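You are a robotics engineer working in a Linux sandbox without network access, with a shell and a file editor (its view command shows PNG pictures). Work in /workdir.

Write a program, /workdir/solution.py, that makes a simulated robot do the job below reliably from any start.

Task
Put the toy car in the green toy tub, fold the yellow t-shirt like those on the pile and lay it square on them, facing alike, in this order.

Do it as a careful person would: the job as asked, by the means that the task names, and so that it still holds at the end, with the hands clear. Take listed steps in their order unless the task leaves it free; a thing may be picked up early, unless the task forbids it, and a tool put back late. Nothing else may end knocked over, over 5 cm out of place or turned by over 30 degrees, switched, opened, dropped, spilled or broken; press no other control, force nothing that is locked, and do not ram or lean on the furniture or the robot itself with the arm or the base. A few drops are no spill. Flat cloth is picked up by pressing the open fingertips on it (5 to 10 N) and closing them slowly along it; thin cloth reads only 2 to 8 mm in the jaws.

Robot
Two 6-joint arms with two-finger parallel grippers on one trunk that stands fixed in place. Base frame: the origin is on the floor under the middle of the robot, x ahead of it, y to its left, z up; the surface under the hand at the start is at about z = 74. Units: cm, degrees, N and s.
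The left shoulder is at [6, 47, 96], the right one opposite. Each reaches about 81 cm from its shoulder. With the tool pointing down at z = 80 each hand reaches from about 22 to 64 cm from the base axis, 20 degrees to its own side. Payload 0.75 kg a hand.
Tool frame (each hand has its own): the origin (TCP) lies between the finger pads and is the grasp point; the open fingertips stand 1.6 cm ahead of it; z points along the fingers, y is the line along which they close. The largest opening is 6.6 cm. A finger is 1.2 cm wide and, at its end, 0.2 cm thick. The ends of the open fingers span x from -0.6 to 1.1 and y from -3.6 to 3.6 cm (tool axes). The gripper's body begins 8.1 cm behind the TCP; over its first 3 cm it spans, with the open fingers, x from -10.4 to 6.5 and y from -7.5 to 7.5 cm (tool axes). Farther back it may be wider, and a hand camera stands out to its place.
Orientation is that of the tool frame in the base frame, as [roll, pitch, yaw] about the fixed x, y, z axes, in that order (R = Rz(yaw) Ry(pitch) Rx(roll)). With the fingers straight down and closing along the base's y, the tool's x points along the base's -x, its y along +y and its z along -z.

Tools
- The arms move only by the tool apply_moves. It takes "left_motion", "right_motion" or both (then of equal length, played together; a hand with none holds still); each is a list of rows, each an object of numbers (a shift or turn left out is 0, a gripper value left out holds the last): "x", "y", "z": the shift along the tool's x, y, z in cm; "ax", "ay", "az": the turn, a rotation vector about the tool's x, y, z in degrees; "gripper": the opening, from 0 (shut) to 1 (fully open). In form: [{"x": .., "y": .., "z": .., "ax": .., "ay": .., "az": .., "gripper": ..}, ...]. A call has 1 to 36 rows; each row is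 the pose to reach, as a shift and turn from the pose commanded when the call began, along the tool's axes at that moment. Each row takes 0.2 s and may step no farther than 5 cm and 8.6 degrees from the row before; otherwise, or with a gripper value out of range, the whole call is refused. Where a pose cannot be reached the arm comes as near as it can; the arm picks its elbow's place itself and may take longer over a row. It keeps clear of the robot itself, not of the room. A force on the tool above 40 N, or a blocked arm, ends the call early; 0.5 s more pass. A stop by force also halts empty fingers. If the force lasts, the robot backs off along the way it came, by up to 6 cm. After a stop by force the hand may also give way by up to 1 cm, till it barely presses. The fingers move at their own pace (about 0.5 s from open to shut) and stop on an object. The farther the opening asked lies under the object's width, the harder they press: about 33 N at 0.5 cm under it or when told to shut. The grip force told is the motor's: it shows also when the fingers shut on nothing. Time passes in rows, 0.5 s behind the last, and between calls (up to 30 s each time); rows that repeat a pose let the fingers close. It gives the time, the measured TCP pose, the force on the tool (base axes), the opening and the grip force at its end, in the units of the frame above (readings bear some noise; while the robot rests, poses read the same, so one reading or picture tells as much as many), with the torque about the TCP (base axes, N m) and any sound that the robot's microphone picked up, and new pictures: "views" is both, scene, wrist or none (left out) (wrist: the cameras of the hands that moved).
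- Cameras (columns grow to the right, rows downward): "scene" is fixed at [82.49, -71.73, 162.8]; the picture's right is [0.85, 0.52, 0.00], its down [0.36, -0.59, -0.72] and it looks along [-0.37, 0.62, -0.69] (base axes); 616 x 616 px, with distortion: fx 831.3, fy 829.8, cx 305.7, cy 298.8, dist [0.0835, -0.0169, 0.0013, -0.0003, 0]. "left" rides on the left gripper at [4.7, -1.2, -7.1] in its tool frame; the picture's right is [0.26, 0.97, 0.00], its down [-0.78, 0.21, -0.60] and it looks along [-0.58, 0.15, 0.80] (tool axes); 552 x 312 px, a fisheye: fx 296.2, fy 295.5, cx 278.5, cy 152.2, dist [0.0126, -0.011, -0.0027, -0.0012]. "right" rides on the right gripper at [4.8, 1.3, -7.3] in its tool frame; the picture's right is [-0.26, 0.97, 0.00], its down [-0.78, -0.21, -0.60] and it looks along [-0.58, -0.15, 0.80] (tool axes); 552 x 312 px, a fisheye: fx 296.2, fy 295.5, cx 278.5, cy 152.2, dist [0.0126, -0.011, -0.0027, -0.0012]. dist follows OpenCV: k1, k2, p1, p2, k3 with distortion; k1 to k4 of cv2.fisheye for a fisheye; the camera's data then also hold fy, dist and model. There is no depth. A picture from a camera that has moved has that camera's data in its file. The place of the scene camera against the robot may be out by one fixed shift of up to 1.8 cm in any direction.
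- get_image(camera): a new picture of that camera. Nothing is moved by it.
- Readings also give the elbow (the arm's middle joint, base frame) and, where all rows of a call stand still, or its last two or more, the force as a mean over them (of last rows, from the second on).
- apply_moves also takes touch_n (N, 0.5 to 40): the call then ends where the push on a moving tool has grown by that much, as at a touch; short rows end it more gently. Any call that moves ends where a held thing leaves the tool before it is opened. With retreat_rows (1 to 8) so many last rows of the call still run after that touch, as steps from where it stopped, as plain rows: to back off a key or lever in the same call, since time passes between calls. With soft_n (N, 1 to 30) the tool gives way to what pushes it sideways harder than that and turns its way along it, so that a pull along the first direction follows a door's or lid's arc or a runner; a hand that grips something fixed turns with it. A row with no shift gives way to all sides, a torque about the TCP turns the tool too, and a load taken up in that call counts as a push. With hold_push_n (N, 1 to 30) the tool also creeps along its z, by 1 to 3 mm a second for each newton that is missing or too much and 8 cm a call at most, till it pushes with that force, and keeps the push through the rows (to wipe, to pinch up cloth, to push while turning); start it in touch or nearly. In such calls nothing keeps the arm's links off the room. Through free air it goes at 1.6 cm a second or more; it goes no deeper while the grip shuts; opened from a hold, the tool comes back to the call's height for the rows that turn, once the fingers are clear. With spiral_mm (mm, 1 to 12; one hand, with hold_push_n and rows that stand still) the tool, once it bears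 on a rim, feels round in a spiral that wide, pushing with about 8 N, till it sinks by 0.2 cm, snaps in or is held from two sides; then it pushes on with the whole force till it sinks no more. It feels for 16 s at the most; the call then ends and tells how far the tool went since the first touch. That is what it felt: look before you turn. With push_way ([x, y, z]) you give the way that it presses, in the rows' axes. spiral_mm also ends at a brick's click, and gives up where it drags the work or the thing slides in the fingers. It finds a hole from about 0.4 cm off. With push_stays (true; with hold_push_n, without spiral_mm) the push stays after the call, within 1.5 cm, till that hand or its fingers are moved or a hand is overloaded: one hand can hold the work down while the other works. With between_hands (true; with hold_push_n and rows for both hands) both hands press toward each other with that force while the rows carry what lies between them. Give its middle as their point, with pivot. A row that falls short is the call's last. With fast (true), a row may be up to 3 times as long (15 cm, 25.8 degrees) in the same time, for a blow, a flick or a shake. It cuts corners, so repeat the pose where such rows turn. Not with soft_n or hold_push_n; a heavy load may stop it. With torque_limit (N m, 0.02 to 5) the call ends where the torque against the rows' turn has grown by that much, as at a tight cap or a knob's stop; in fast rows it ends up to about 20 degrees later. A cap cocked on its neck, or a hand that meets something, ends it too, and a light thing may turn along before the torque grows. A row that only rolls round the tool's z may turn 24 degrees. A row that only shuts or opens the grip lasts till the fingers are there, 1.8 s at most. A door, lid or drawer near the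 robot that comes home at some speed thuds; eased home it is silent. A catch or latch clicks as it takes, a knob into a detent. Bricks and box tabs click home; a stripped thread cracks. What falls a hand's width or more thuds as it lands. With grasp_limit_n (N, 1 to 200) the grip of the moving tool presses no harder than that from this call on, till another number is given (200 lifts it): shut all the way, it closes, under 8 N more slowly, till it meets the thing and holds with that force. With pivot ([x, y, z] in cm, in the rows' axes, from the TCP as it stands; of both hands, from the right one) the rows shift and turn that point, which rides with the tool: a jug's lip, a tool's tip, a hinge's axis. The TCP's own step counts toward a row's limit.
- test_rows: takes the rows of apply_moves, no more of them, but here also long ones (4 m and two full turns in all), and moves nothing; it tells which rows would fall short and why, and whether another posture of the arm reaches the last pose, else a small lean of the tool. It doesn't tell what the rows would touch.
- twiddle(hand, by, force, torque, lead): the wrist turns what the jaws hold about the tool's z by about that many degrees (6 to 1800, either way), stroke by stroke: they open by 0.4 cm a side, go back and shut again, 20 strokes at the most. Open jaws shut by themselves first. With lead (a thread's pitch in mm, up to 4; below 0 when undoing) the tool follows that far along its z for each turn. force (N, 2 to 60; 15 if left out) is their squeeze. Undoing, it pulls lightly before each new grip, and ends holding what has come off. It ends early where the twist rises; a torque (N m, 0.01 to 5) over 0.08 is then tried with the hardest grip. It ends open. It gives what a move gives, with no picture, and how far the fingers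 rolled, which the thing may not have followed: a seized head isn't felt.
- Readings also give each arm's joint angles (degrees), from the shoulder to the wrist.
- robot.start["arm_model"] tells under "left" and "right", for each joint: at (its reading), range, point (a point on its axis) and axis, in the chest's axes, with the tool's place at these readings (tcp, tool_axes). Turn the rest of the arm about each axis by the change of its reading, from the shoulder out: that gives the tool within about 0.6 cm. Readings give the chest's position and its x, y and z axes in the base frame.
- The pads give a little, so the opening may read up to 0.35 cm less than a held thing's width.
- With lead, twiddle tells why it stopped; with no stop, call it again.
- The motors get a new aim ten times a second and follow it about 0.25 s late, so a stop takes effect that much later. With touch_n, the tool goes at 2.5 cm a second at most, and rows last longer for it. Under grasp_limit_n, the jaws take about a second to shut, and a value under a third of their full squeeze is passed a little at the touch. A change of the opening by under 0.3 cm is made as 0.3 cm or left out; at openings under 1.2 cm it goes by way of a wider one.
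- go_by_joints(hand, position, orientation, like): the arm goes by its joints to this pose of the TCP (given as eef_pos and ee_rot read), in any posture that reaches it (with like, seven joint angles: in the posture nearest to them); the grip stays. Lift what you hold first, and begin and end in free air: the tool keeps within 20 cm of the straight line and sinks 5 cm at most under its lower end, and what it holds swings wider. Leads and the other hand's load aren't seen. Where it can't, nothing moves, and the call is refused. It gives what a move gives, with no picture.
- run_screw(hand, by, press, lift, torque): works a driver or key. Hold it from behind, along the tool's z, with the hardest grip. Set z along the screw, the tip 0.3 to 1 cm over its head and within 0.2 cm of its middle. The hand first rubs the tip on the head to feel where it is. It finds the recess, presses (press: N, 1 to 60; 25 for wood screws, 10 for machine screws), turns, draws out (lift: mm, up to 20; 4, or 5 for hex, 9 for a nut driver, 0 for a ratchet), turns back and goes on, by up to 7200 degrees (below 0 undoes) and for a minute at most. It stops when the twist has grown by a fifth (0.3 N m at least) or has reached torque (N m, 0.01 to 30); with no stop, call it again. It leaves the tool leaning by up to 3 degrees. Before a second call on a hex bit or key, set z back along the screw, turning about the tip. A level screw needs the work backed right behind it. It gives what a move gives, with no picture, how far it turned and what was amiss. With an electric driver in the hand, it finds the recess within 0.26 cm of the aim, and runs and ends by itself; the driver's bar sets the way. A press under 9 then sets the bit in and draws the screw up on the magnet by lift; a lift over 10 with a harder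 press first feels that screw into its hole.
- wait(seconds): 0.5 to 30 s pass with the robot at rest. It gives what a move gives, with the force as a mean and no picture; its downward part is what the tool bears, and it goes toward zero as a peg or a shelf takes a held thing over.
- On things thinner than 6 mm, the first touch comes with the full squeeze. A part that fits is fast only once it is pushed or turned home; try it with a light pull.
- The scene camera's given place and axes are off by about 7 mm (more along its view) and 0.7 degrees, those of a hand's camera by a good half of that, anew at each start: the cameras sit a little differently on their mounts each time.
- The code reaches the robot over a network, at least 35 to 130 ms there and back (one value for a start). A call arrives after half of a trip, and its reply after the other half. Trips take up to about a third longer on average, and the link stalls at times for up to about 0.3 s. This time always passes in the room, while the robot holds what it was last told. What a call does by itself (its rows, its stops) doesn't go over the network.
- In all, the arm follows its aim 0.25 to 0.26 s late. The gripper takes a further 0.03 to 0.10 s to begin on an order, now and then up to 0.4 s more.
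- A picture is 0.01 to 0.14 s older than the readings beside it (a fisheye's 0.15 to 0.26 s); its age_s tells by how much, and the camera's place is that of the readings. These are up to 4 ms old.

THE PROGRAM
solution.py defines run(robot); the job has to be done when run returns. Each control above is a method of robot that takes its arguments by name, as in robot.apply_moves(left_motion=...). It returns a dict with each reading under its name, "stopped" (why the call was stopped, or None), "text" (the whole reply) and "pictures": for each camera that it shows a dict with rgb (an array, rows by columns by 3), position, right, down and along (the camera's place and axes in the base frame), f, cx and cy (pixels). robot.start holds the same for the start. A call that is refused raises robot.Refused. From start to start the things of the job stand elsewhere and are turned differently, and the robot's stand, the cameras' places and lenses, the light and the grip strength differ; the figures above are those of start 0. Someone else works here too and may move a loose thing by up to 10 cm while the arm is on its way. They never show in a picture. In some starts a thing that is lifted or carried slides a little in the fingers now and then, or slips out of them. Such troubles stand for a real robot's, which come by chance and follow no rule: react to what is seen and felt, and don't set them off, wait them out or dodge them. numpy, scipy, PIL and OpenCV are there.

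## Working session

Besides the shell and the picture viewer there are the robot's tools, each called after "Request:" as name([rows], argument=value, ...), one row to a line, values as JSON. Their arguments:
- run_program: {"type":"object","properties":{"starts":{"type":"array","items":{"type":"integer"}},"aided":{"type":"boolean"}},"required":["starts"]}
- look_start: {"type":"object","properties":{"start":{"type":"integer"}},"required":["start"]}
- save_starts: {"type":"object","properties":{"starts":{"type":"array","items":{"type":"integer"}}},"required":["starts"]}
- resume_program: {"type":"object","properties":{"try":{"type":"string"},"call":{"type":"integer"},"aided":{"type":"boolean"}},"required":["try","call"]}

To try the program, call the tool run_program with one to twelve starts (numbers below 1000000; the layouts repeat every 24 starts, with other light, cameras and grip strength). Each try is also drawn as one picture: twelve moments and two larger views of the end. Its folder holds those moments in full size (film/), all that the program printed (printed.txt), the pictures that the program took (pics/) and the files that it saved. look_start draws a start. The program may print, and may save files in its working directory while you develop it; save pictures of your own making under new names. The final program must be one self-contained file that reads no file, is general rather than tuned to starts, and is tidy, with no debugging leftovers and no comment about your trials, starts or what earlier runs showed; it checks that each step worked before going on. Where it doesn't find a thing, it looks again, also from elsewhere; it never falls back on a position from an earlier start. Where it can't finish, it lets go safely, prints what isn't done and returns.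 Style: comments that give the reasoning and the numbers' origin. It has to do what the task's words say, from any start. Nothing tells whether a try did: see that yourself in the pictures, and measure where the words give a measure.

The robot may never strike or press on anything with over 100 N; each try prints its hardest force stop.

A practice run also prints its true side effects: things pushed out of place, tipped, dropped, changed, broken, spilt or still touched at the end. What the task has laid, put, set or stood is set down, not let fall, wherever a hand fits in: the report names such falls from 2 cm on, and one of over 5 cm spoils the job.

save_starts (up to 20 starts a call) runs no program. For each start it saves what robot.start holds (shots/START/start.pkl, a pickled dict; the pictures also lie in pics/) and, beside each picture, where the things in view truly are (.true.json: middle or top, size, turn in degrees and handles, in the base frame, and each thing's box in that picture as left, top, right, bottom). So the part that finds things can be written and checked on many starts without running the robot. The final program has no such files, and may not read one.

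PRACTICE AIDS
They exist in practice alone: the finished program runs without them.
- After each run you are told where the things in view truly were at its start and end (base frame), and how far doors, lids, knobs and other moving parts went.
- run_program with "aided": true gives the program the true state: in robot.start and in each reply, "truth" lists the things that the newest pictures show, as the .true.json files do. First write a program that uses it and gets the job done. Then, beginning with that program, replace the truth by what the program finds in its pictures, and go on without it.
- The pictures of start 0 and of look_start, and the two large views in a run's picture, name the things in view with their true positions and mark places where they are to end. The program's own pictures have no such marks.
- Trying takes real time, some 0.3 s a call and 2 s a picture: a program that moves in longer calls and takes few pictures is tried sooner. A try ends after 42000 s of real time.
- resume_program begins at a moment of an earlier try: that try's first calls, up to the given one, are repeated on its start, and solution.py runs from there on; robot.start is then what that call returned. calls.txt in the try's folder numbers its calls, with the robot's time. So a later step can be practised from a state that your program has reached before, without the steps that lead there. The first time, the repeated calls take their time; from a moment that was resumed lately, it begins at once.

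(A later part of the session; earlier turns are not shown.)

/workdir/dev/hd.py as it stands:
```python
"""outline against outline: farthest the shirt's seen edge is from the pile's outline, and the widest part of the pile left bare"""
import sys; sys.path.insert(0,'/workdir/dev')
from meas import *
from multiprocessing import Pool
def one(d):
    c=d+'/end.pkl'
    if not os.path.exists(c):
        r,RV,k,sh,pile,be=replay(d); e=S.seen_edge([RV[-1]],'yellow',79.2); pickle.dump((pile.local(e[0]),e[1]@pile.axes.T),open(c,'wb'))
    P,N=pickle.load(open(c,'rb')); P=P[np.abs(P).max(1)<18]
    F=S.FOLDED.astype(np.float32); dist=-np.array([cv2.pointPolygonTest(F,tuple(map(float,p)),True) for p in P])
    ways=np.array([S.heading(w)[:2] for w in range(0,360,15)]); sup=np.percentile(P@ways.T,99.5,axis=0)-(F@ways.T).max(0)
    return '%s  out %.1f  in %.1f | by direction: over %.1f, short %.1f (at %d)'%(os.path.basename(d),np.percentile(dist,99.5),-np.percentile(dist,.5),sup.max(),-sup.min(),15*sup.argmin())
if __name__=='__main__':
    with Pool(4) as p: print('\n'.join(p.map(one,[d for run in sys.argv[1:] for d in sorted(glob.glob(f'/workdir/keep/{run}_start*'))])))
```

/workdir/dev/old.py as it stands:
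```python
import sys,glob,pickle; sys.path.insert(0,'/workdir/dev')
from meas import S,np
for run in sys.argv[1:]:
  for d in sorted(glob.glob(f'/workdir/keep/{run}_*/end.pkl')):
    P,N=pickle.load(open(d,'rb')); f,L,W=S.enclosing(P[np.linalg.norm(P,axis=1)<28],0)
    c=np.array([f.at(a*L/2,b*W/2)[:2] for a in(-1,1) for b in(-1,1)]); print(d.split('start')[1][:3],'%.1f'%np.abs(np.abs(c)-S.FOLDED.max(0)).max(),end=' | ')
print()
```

```bash
cd /workdir && for d in runs/089_*; do cp -r $d/pics keep/$(basename $d); done; OMP_NUM_THREADS=1 python3 dev/hd.py 089; python3 dev/old.py 089; python3 dev/meas.py 089; cat runs/089_start437/printed.txt; cat runs/089_start442/printed.txt; df -h /workdir | tail -1
```

```text
089_start432  out 1.3  in 0.8 | by direction: over 1.0, short 0.5 (at 180)
089_start433  out 1.2  in 0.6 | by direction: over 1.2, short 0.7 (at 75)
089_start434  out 1.2  in 1.9 | by direction: over 1.0, short 1.6 (at 75)
089_start435  out 1.2  in 1.2 | by direction: over 1.1, short 0.8 (at 180)
089_start436  out 1.4  in 1.1 | by direction: over 1.1, short 0.9 (at 75)
089_start437  out 1.5  in 1.2 | by direction: over 1.5, short 1.1 (at 105)
089_start438  out 1.6  in 0.9 | by direction: over 1.4, short 0.1 (at 180)
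089_start439  out 1.3  in 1.6 | by direction: over 1.3, short 1.0 (at 345)
089_start440  out 1.4  in 0.8 | by direction: over 1.2, short 0.4 (at 195)
089_start441  out 0.9  in 0.7 | by direction: over 0.8, short 0.5 (at 285)
089_start442  out 1.9  in 2.9 | by direction: over 1.5, short 2.9 (at 315)
089_start443  out 1.4  in 1.3 | by direction: over 1.4, short 0.9 (at 105)
432 0.6 | 433 1.4 | 434 2.6 | 435 1.2 | 436 1.7 | 437 2.2 | 438 1.1 | 439 1.6 | 440 1.1 | 441 1.1 | 442 1.5 | 443 1.1 | 
432 box 21.7 x 17.7 turn -1.5 mid [ 0.4 -0.2] a -10.4 11.4 left [8.8 nan nan 8.4 8.4] right [8.3 8.5 8.7 9.2 9.1] looks 4
433 box 22.9 x 17.7 turn -4.0 mid [-0.2 -0.3] a -11.6 11.7 left [8.5 8.7 8.3 nan 7.9] right [8.  8.7 8.6 9.5 9.6] looks 4
434 box 21.1 x 17.4 turn -9.0 mid [ 0.2 -0.5] a -10.5 11.6 left [9.1 9.  8.1 7.7 7. ] right [7.7 8.3 9.  9.9 9.4] looks 4
435 box 21.5 x 18.1 turn -1.5 mid [ 0.9 -0.7] a -10.1 11.6 left [7.8 7.8 7.9 8.1 8.1] right [8.7 8.6 8.9 9.8 9.9] looks 4
436 box 21.8 x 18.2 turn -5.0 mid [ 0.4 -0.6] a -11.1 11.7 left [8.6 8.5 8.3 8.2 7.9] right [ 8.6  9.3  9.5 10.1  9.8] looks 4
437 box 21.8 x 18.5 turn 3.0 mid [ 0.6 -1.3] a -10.8 11.3 left [7.4 7.6 7.8 8.1 8.3] right [ 9.8  9.5  9.7 10.3 10.1] looks 4
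438 box 22.0 x 18.5 turn -2.5 mid [0.5 0.3] a -10.8 11.6 left [8.9 8.7 9.  9.3 9.2] right [8.  8.3 8.8 9.  9.2] looks 4
439 box 21.2 x 18.5 turn -6.5 mid [-0.2  0.2] a -11.7 11.0 left [9.1 9.  8.9 8.8 8.5] right [8.2 8.5 8.9 9.5 8.7] looks 6
440 box 21.9 x 18.4 turn 2.5 mid [ 0.6 -0.4] a -10.7 11.5 left [8.2 8.2 8.5 8.9 8.8] right [8.4 8.5 8.6 9.1 9.2] looks 4
441 box 22.5 x 17.9 turn 2.5 mid [ 0.1 -0.6] a -11.1 11.3 left [7.8 nan nan 8.3 8.6] right [9.2 9.2 9.5 8.9 8.3] looks 4
442 box 22.8 x 18.1 turn -2.0 mid [ 0.7 -0. ] a -11.0 12.2 left [8.9 9.  9.  8.9 8.3] right [8.6 8.9 9.  8.7 6. ] looks 5
443 box 21.3 x 19.0 turn 1.0 mid [ 0.7 -0.2] a -10.1 11.4 left [7.8 8.4 8.9 9.2 9.4] right [9.2 9.  8.9 9.6 9.3] looks 5
The shirt is folded to 21.8 x 18.5 cm and lies within 1.5 cm of the pile's edges.
Not done: laying the folded shirt square on the pile (it is folded to 22.8 x 18.1 cm and lies within 2.9 cm of the pile's edges)
/dev/vda        252G  8.6G   73G  11% /
```

```bash
cd /workdir; ls dev dev/src
```

```text
dev:
all.py
ba.py
bat.py
brief.py
build.py
cam.py
camfits.pkl
dry.py
e1.py
e2.py
e3.py
e4.py
e5.py
e6.py
e7.py
ends.py
f248.pkl
fake.py
final_060.py
final_062.py
final_072.py
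final_076.py
final_079.py
final_082.py
final_086.py
final_088.py
fit0.py
fk.sh
hb.py
hd.py
hs.py
kin.py
lib0.py
lib1.py
m0.jpg
m1.jpg
m2.jpg
meas.py
mont.py
ms.py
ms2.py
old.py
rep.py
rot.py
row.py
rs.py
s.jpg
s1.jpg
s2.jpg
s3.jpg
see.sh
seq.py
sheet.py
src
src_011
src_027
src_037
src_039
src_043
src_044
src_046
src_058
src_059
src_061
src_062
src_072
src_076
src_079
src_082
src_086
src_088
st.py
stage.py
strips.py
sum.py
sv.py
te.py
top.py
tops.py
tz.py
us.py
view.py
x
x2.sh
xb.py
xr.py
xr2.py

dev/src:
a_geometry.py
b_arm.py
c_vision.py
d_car.py
e_shirt.py
f_run.py
z_dev.py
```

View /workdir/dev/s.jpg

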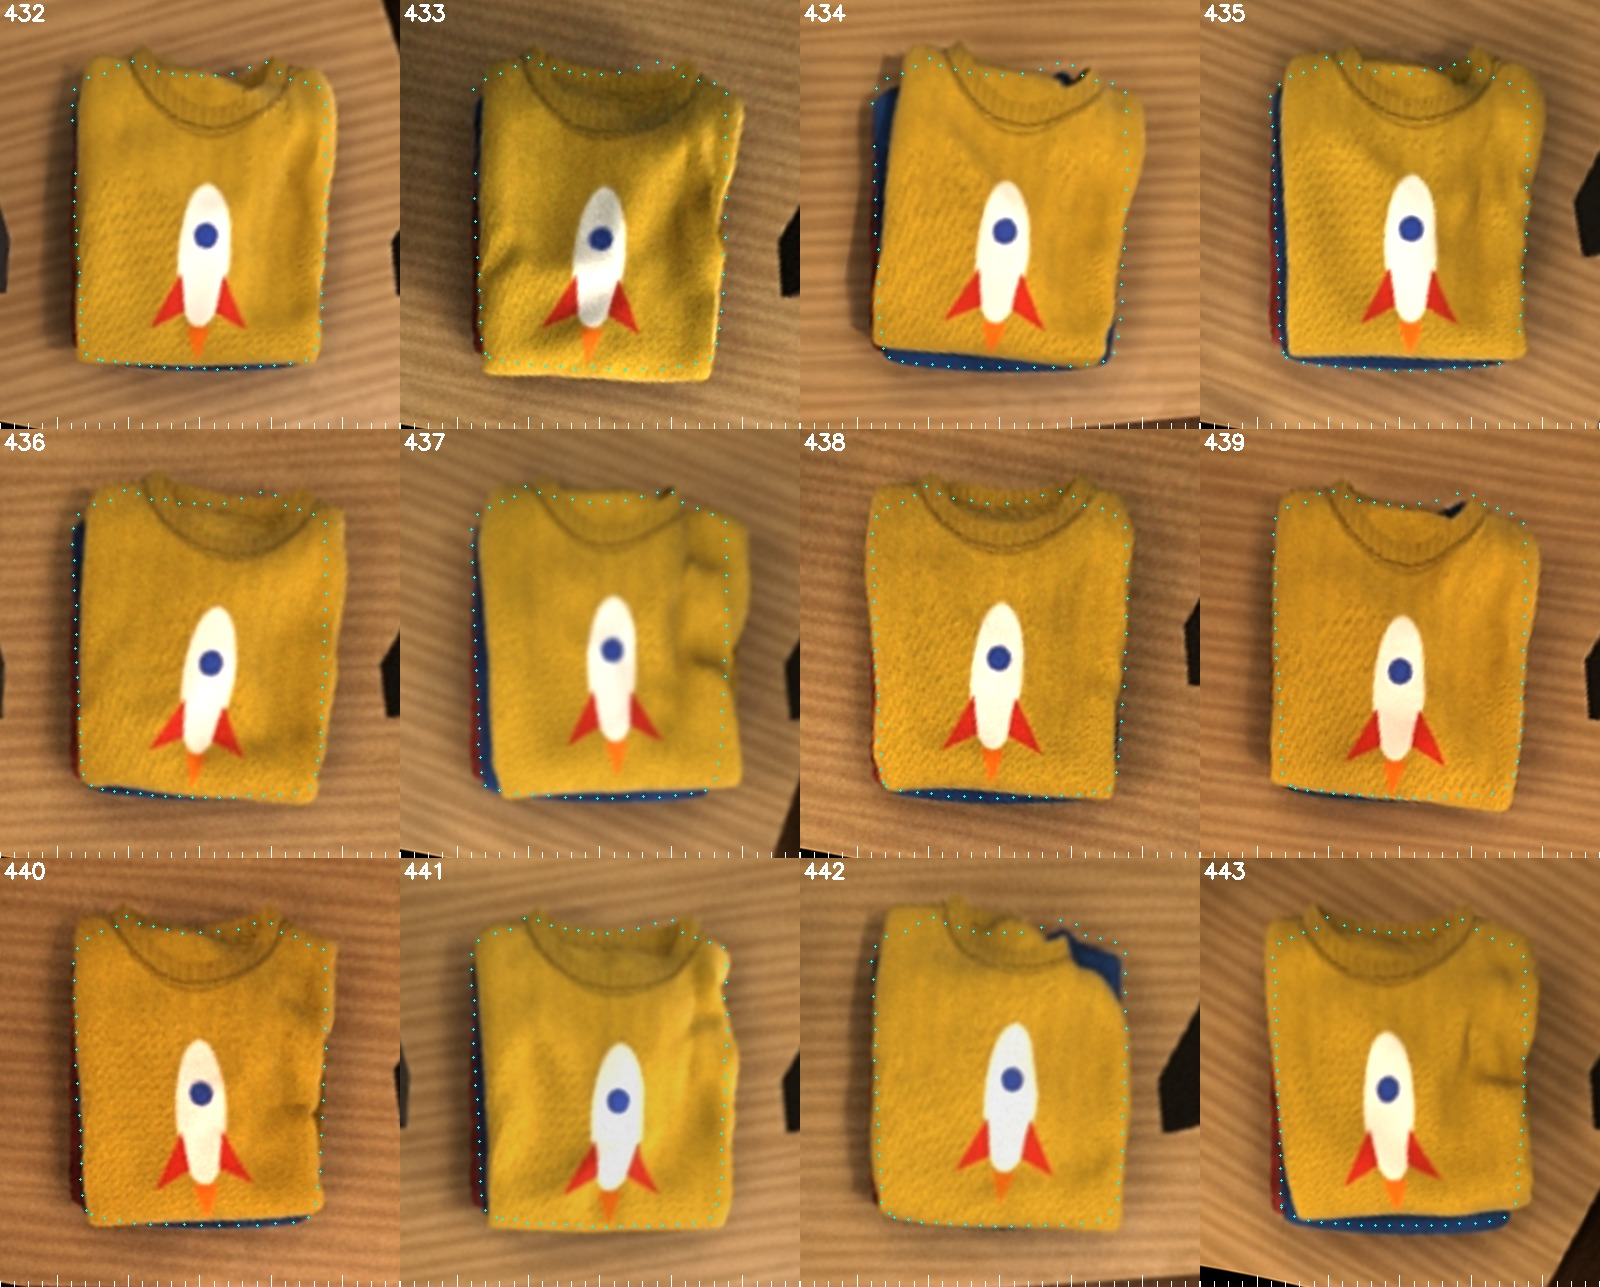

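View /workdir/runs/089_start437/film.png

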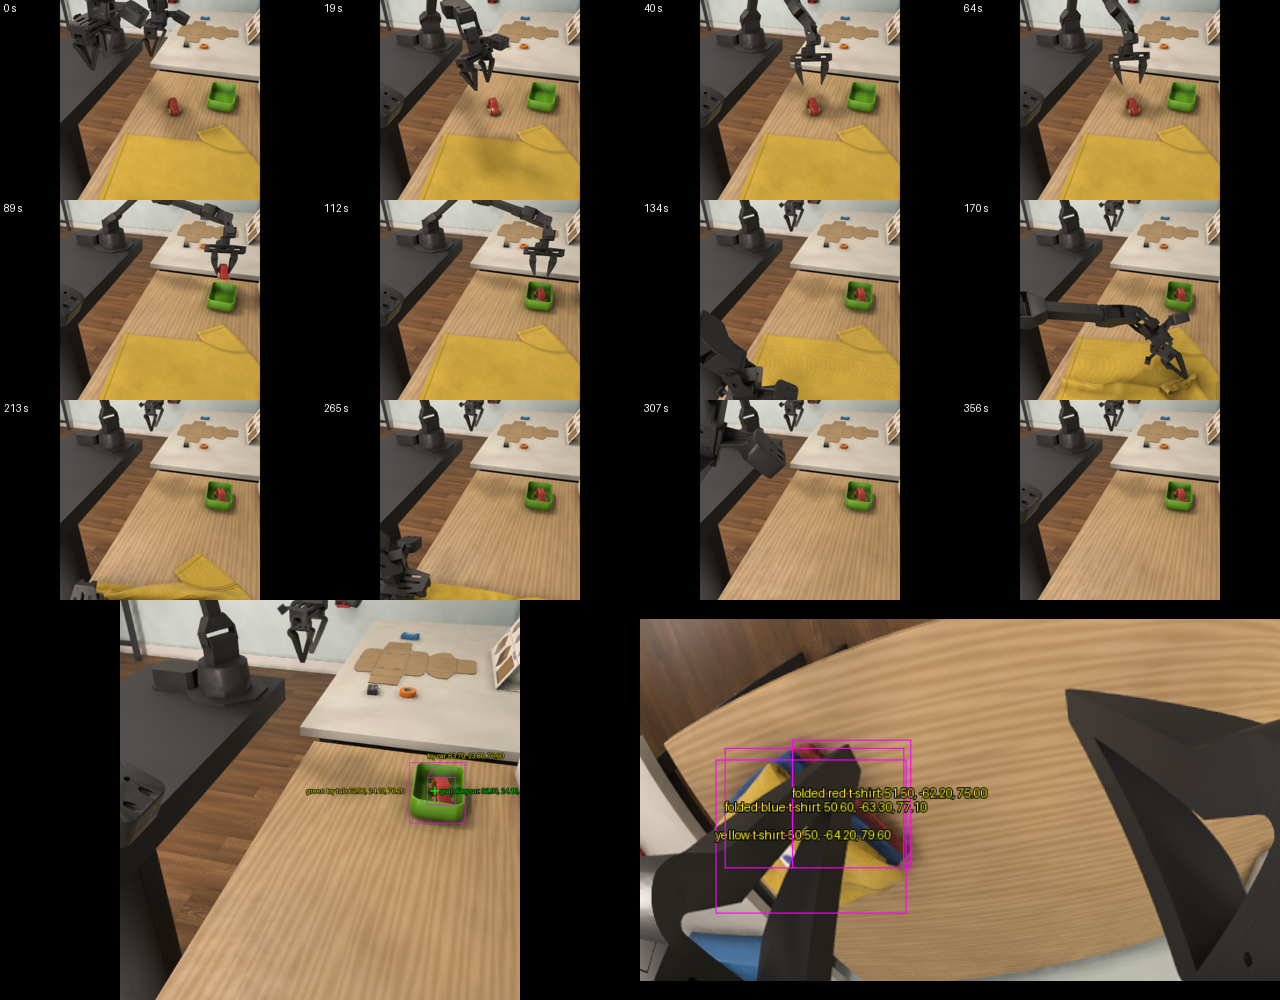

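```bash
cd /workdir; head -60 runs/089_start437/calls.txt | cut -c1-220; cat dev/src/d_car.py
```

```text
1 1.9 s apply_moves
2 1.9 s get_image
3 4.1 s apply_moves
4 4.2 s get_image
5 6.7 s apply_moves
6 6.8 s get_image
7 10.6 s apply_moves
8 10.6 s get_image
9 13.2 s apply_moves
10 16.2 s apply_moves
11 16.2 s get_image
12 18.8 s apply_moves
13 18.9 s get_image
14 19.4 s get_image
15 21.8 s apply_moves
16 21.8 s get_image
17 22.9 s apply_moves
18 23.0 s get_image
19 25.4 s apply_moves
20 25.5 s get_image
21 31.3 s apply_moves
22 31.4 s get_image
23 34.3 s apply_moves
24 35.5 s apply_moves
25 37.0 s apply_moves
26 38.8 s apply_moves
27 40.3 s apply_moves
28 40.4 s get_image
29 45.5 s apply_moves
30 45.6 s get_image
31 46.6 s apply_moves
32 46.7 s get_image
33 49.1 s apply_moves
34 49.2 s get_image
35 55.2 s apply_moves
36 55.3 s get_image
37 58.3 s apply_moves
38 59.4 s apply_moves
39 61.0 s apply_moves
40 62.7 s apply_moves
41 64.3 s apply_moves
42 64.4 s get_image
43 69.9 s apply_moves
44 70.0 s get_image
45 71.1 s apply_moves
46 71.1 s get_image
47 73.6 s apply_moves
48 73.6 s get_image
49 79.7 s apply_moves
50 79.8 s get_image
51 82.7 s apply_moves
52 83.9 s apply_moves
53 85.4 s apply_moves
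54 87.0 s apply_moves
55 89.1 s apply_moves
56 89.2 s get_image
57 92.8 s apply_moves
58 94.1 s apply_moves
59 95.5 s apply_moves
60 96.9 s apply_moves

# ---------------------------------------------------------------- the things

class Kind:
    """A thing that is found by its colour: the height at which its silhouette is widest, the
    silhouette's size from above, and the widest gap that a highlight or a part leaves in it."""

    def __init__(self, name, colour, height, length, width, gap=1.2):
        self.name, self.colour, self.gap = name, colour, gap
        self.height, self.length, self.width = height, length, width

    def spots(self, views, arm, slack):
        """The frames of the patches whose size is right within `slack`, the best first. Patches
        over 78 cm from the shoulder are out of the arm's reach, so they are other things."""
        patches = whole_table(views, self.colour, self.height, 0.2).patches(self.gap)
        found = [(abs(length - self.length) + abs(width - self.width), frame)
                 for frame, length, width, area in patches
                 if area > 0.4 * length * width and np.linalg.norm(frame.origin - arm.shoulder[:2]) < 78]
        return [frame for misfit, frame in sorted(found, key=lambda pair: pair[0]) if misfit < slack]

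    def locate(self, arm, views, distance):
        """Find the thing roughly in the views or by searching, then measure it from above."""
        size = self.length + self.width
        guesses = self.spots(views, arm, 0.55 * size)       # a slanted or partial view distorts it
        for target in [guess.origin for guess in guesses[:3]] + search_places(arm):
            for _ in range(3):
                point = np.append(target, self.height)
                outward = azimuth(point - arm.shoulder)
                if arm.viewpoint(point, outward, distance) is None:
                    break
                view = arm.look(point, outward, distance)
                frames = self.spots([view], arm, 0.7 * size)
                if not frames:
                    break
                centred, target = np.linalg.norm(frames[0].origin - target) < 3, frames[0].origin
                if centred and self.spots([view], arm, 0.22 * size):
                    return frames[0], view
        raise Unfinished("the %s was not found" % self.name)


def search_places(arm):
    """Spots that together show all of the table that the arm reaches."""
    side = np.sign(arm.shoulder[1])
    return [np.array([x, side * y]) for y in (15, 35, 55, 75, -5) for x in (35, 55)]


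# Sizes as measured on the things. Of the car only the red body counts, not the wheels of 2.6.
CAR = Kind("toy car", "red", TABLE + 2.7, 8.8, 3.2, gap=2.6)
TUB = Kind("green tub", "green", TABLE + 4.3, 15.0, 10.0)
PILE = Kind("pile of shirts", "blue", TABLE + 3.7, 22.9, 18.9)


# ---------------------------------------------------------------- the car

class CarJob:
    """Puts the car in the tub."""

    HOLD = 1.3      # fingertips over the car's foot: the pads then lie on its sides, between the wheels
    FLOOR = 0.4     # thickness of the tub's floor
    LIFT = 11.0     # the tub's rim is 4.5 high, and a car that has slid and tipped in the jaws hangs 4 lower

    def __init__(self, arm, scene):
        self.arm, self.scene = arm, scene

    def run(self):
        """Look, and act on what is seen, until the car is seen in the tub. Returns the tub's frame."""
        # The body, 2.6 wide, gives the surest grip. By its wheels, or fallen over, the car is up
        # to 3.9 wide, which only just leaves the jaws room to open in the tub.
        widest = 3.1
        for shift in (0, 0.5, -0.5, 0, 0.8, -0.8, 0, 0):    # along the car, should a finger meet a wheel
            before = self.scene.picture()
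            tub, view = TUB.locate(self.arm, [before], 30)
            dev_top('tub', view, tub, (-12, 12, -12, 12), TUB.height, .1); log('TUB', tub.origin, tub.yaw); dev_truth('green toy tub')  #DEV
            if self.holds_car(tub, view):
                return tub
            car, seen = CAR.locate(self.arm, [view, before], 22)
            dev_top('car', seen, car, (-12, 12, -12, 12), CAR.height, .1); log('CAR', car.origin, car.yaw); dev_truth('toy car')  #DEV
            pick, place = self.plan(car.moved(shift, 0), tub)
            pose = self.hover(pick, 6.0)
            # Someone may have moved the car meanwhile: most of it has to show between the fingers.
            if self.redness(self.arm.picture(), car) > 0.6 * self.redness(seen, car):
                if self.pick_up(pose, widest):
                    self.deliver(pick, place, before)
                widest = 3.95
        raise Unfinished("the car could not be put in the tub")

    def holds_car(self, tub, view):
        """Whether the car lies in the tub: to lie on its floor, it can be off its middle by
        3 cm along it and 2.5 cm across."""
        return any(np.all(np.abs(tub.local(car.origin)) < [3.2, 2.8])
                   for car in CAR.spots([view], self.arm, 5.0))

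    def redness(self, view, car):
        """The share of the car's middle that shows red: all of it from above or below, and half
        of it from the side, where the wheels and the window are."""
        votes = Plan([view], "red", CAR.height, car, (3.5, 1.0), 0.2).votes
        log('redness', (votes > 0).sum() / max(1, np.count_nonzero(votes)))  #DEV
        return (votes > 0).sum() / max(1, np.count_nonzero(votes))

    def plan(self, car, tub):
        """Poses for taking the car and for setting it down along the tub.

        A lean along the car, kept in both, adds reach and leaves the car level. Any other tilt
        tips the car in the jaws, so it counts five times as much.
        """
        def best(tip, yaws, lean):
            options = [(self.arm.tilted(tip, tool(yaw, lean), 58.5), cost) for yaw, cost in yaws]
            return min(((5 * tilt + cost, pose) for (tilt, pose), cost in options), key=lambda o: o[0])

        car_yaws = [(car.yaw + flip, 0) for flip in (0, 180)]
        tub_yaws = [(tub.yaw + flip + skew, abs(skew)) for flip in (0, 180) for skew in (0, -12, 12)]
        plans = []
        for lean in range(-32, 33, 8):
            pick = best(car.at(0, 0, TABLE + self.HOLD), car_yaws, lean)
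            place = best(tub.at(0, 0, TABLE + self.HOLD + self.FLOOR), tub_yaws, lean)
            plans.append((pick[0] + place[0] + abs(lean), pick[1], place[1]))
        cost, pick, place = min(plans, key=lambda plan: plan[0])
        log('PLAN cost', cost)  #DEV
        if cost > 200:
            raise Unfinished("the car or the tub is out of the left hand's reach")
        return pick, place

    def hover(self, pose, height):
        """Stop over the pose; returns the pose, corrected for what the hand is off sideways."""
        above = self.arm.raised(pose, pose[0][2] + height)
        self.arm.travel(above)
        return pose[0] + self.arm.shortfall(above[0]) * [0.7, 0.7, 0], pose[1]

    def descend(self, pose):
        """Go down gently. Returns whether the hand got there, or as near as a car allows that
        has slid in the jaws; on the tub's rim it would stop 4 cm short."""
        for _ in range(12):         # friction can feign a touch, but not an upward force over 6 N
            free = self.arm.move(pose, step=0.5, touch_n=12)
            left = self.arm.pose()[0][2] - pose[0][2]
            if free or left < 0.5 or self.arm.reply["left_force"][2] > 6:
                break
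        if free and left > 0.3:     # friction holds the hand back on its way down
            self.arm.move((self.arm.goal()[0] - min(left, 1.5) * UP, pose[1]), step=0.3)
        return left < 2.5

    def withdraw(self):
        self.arm.move(self.arm.raised(self.arm.goal(), TABLE + self.FLOOR + self.HOLD + self.LIFT), step=2.5)

    def pick_up(self, pose, widest):
        """Returns whether the car hangs in the jaws, in a grip no wider than `widest`."""
        if self.descend(pose):
            self.arm.stay(4, opening=0, grasp_limit_n=30)
            if self.arm.opening() > widest:
                self.arm.stay(3, opening=JAWS)
        self.withdraw()
        return self.arm.grip == 0 and self.arm.opening() > 1.5

    def deliver(self, pick, place, before):
        """Set the car down in the tub, or where it stood if the tub is no longer there."""
        pose = self.hover(place, self.LIFT)
        if self.arm.opening() < 1.5:        # it has slipped out; the next look finds it
            return
        if self.scene.picture().shows_moved("green", before) or not self.descend(pose):
            self.withdraw()
            self.descend(self.hover(pick, self.LIFT))
        # From an opening of 4.4 on, the fingers would jam between the tub's walls.
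        self.arm.stay(3, opening=min(self.arm.opening() + 1.25, 4.3))
        self.withdraw()
```

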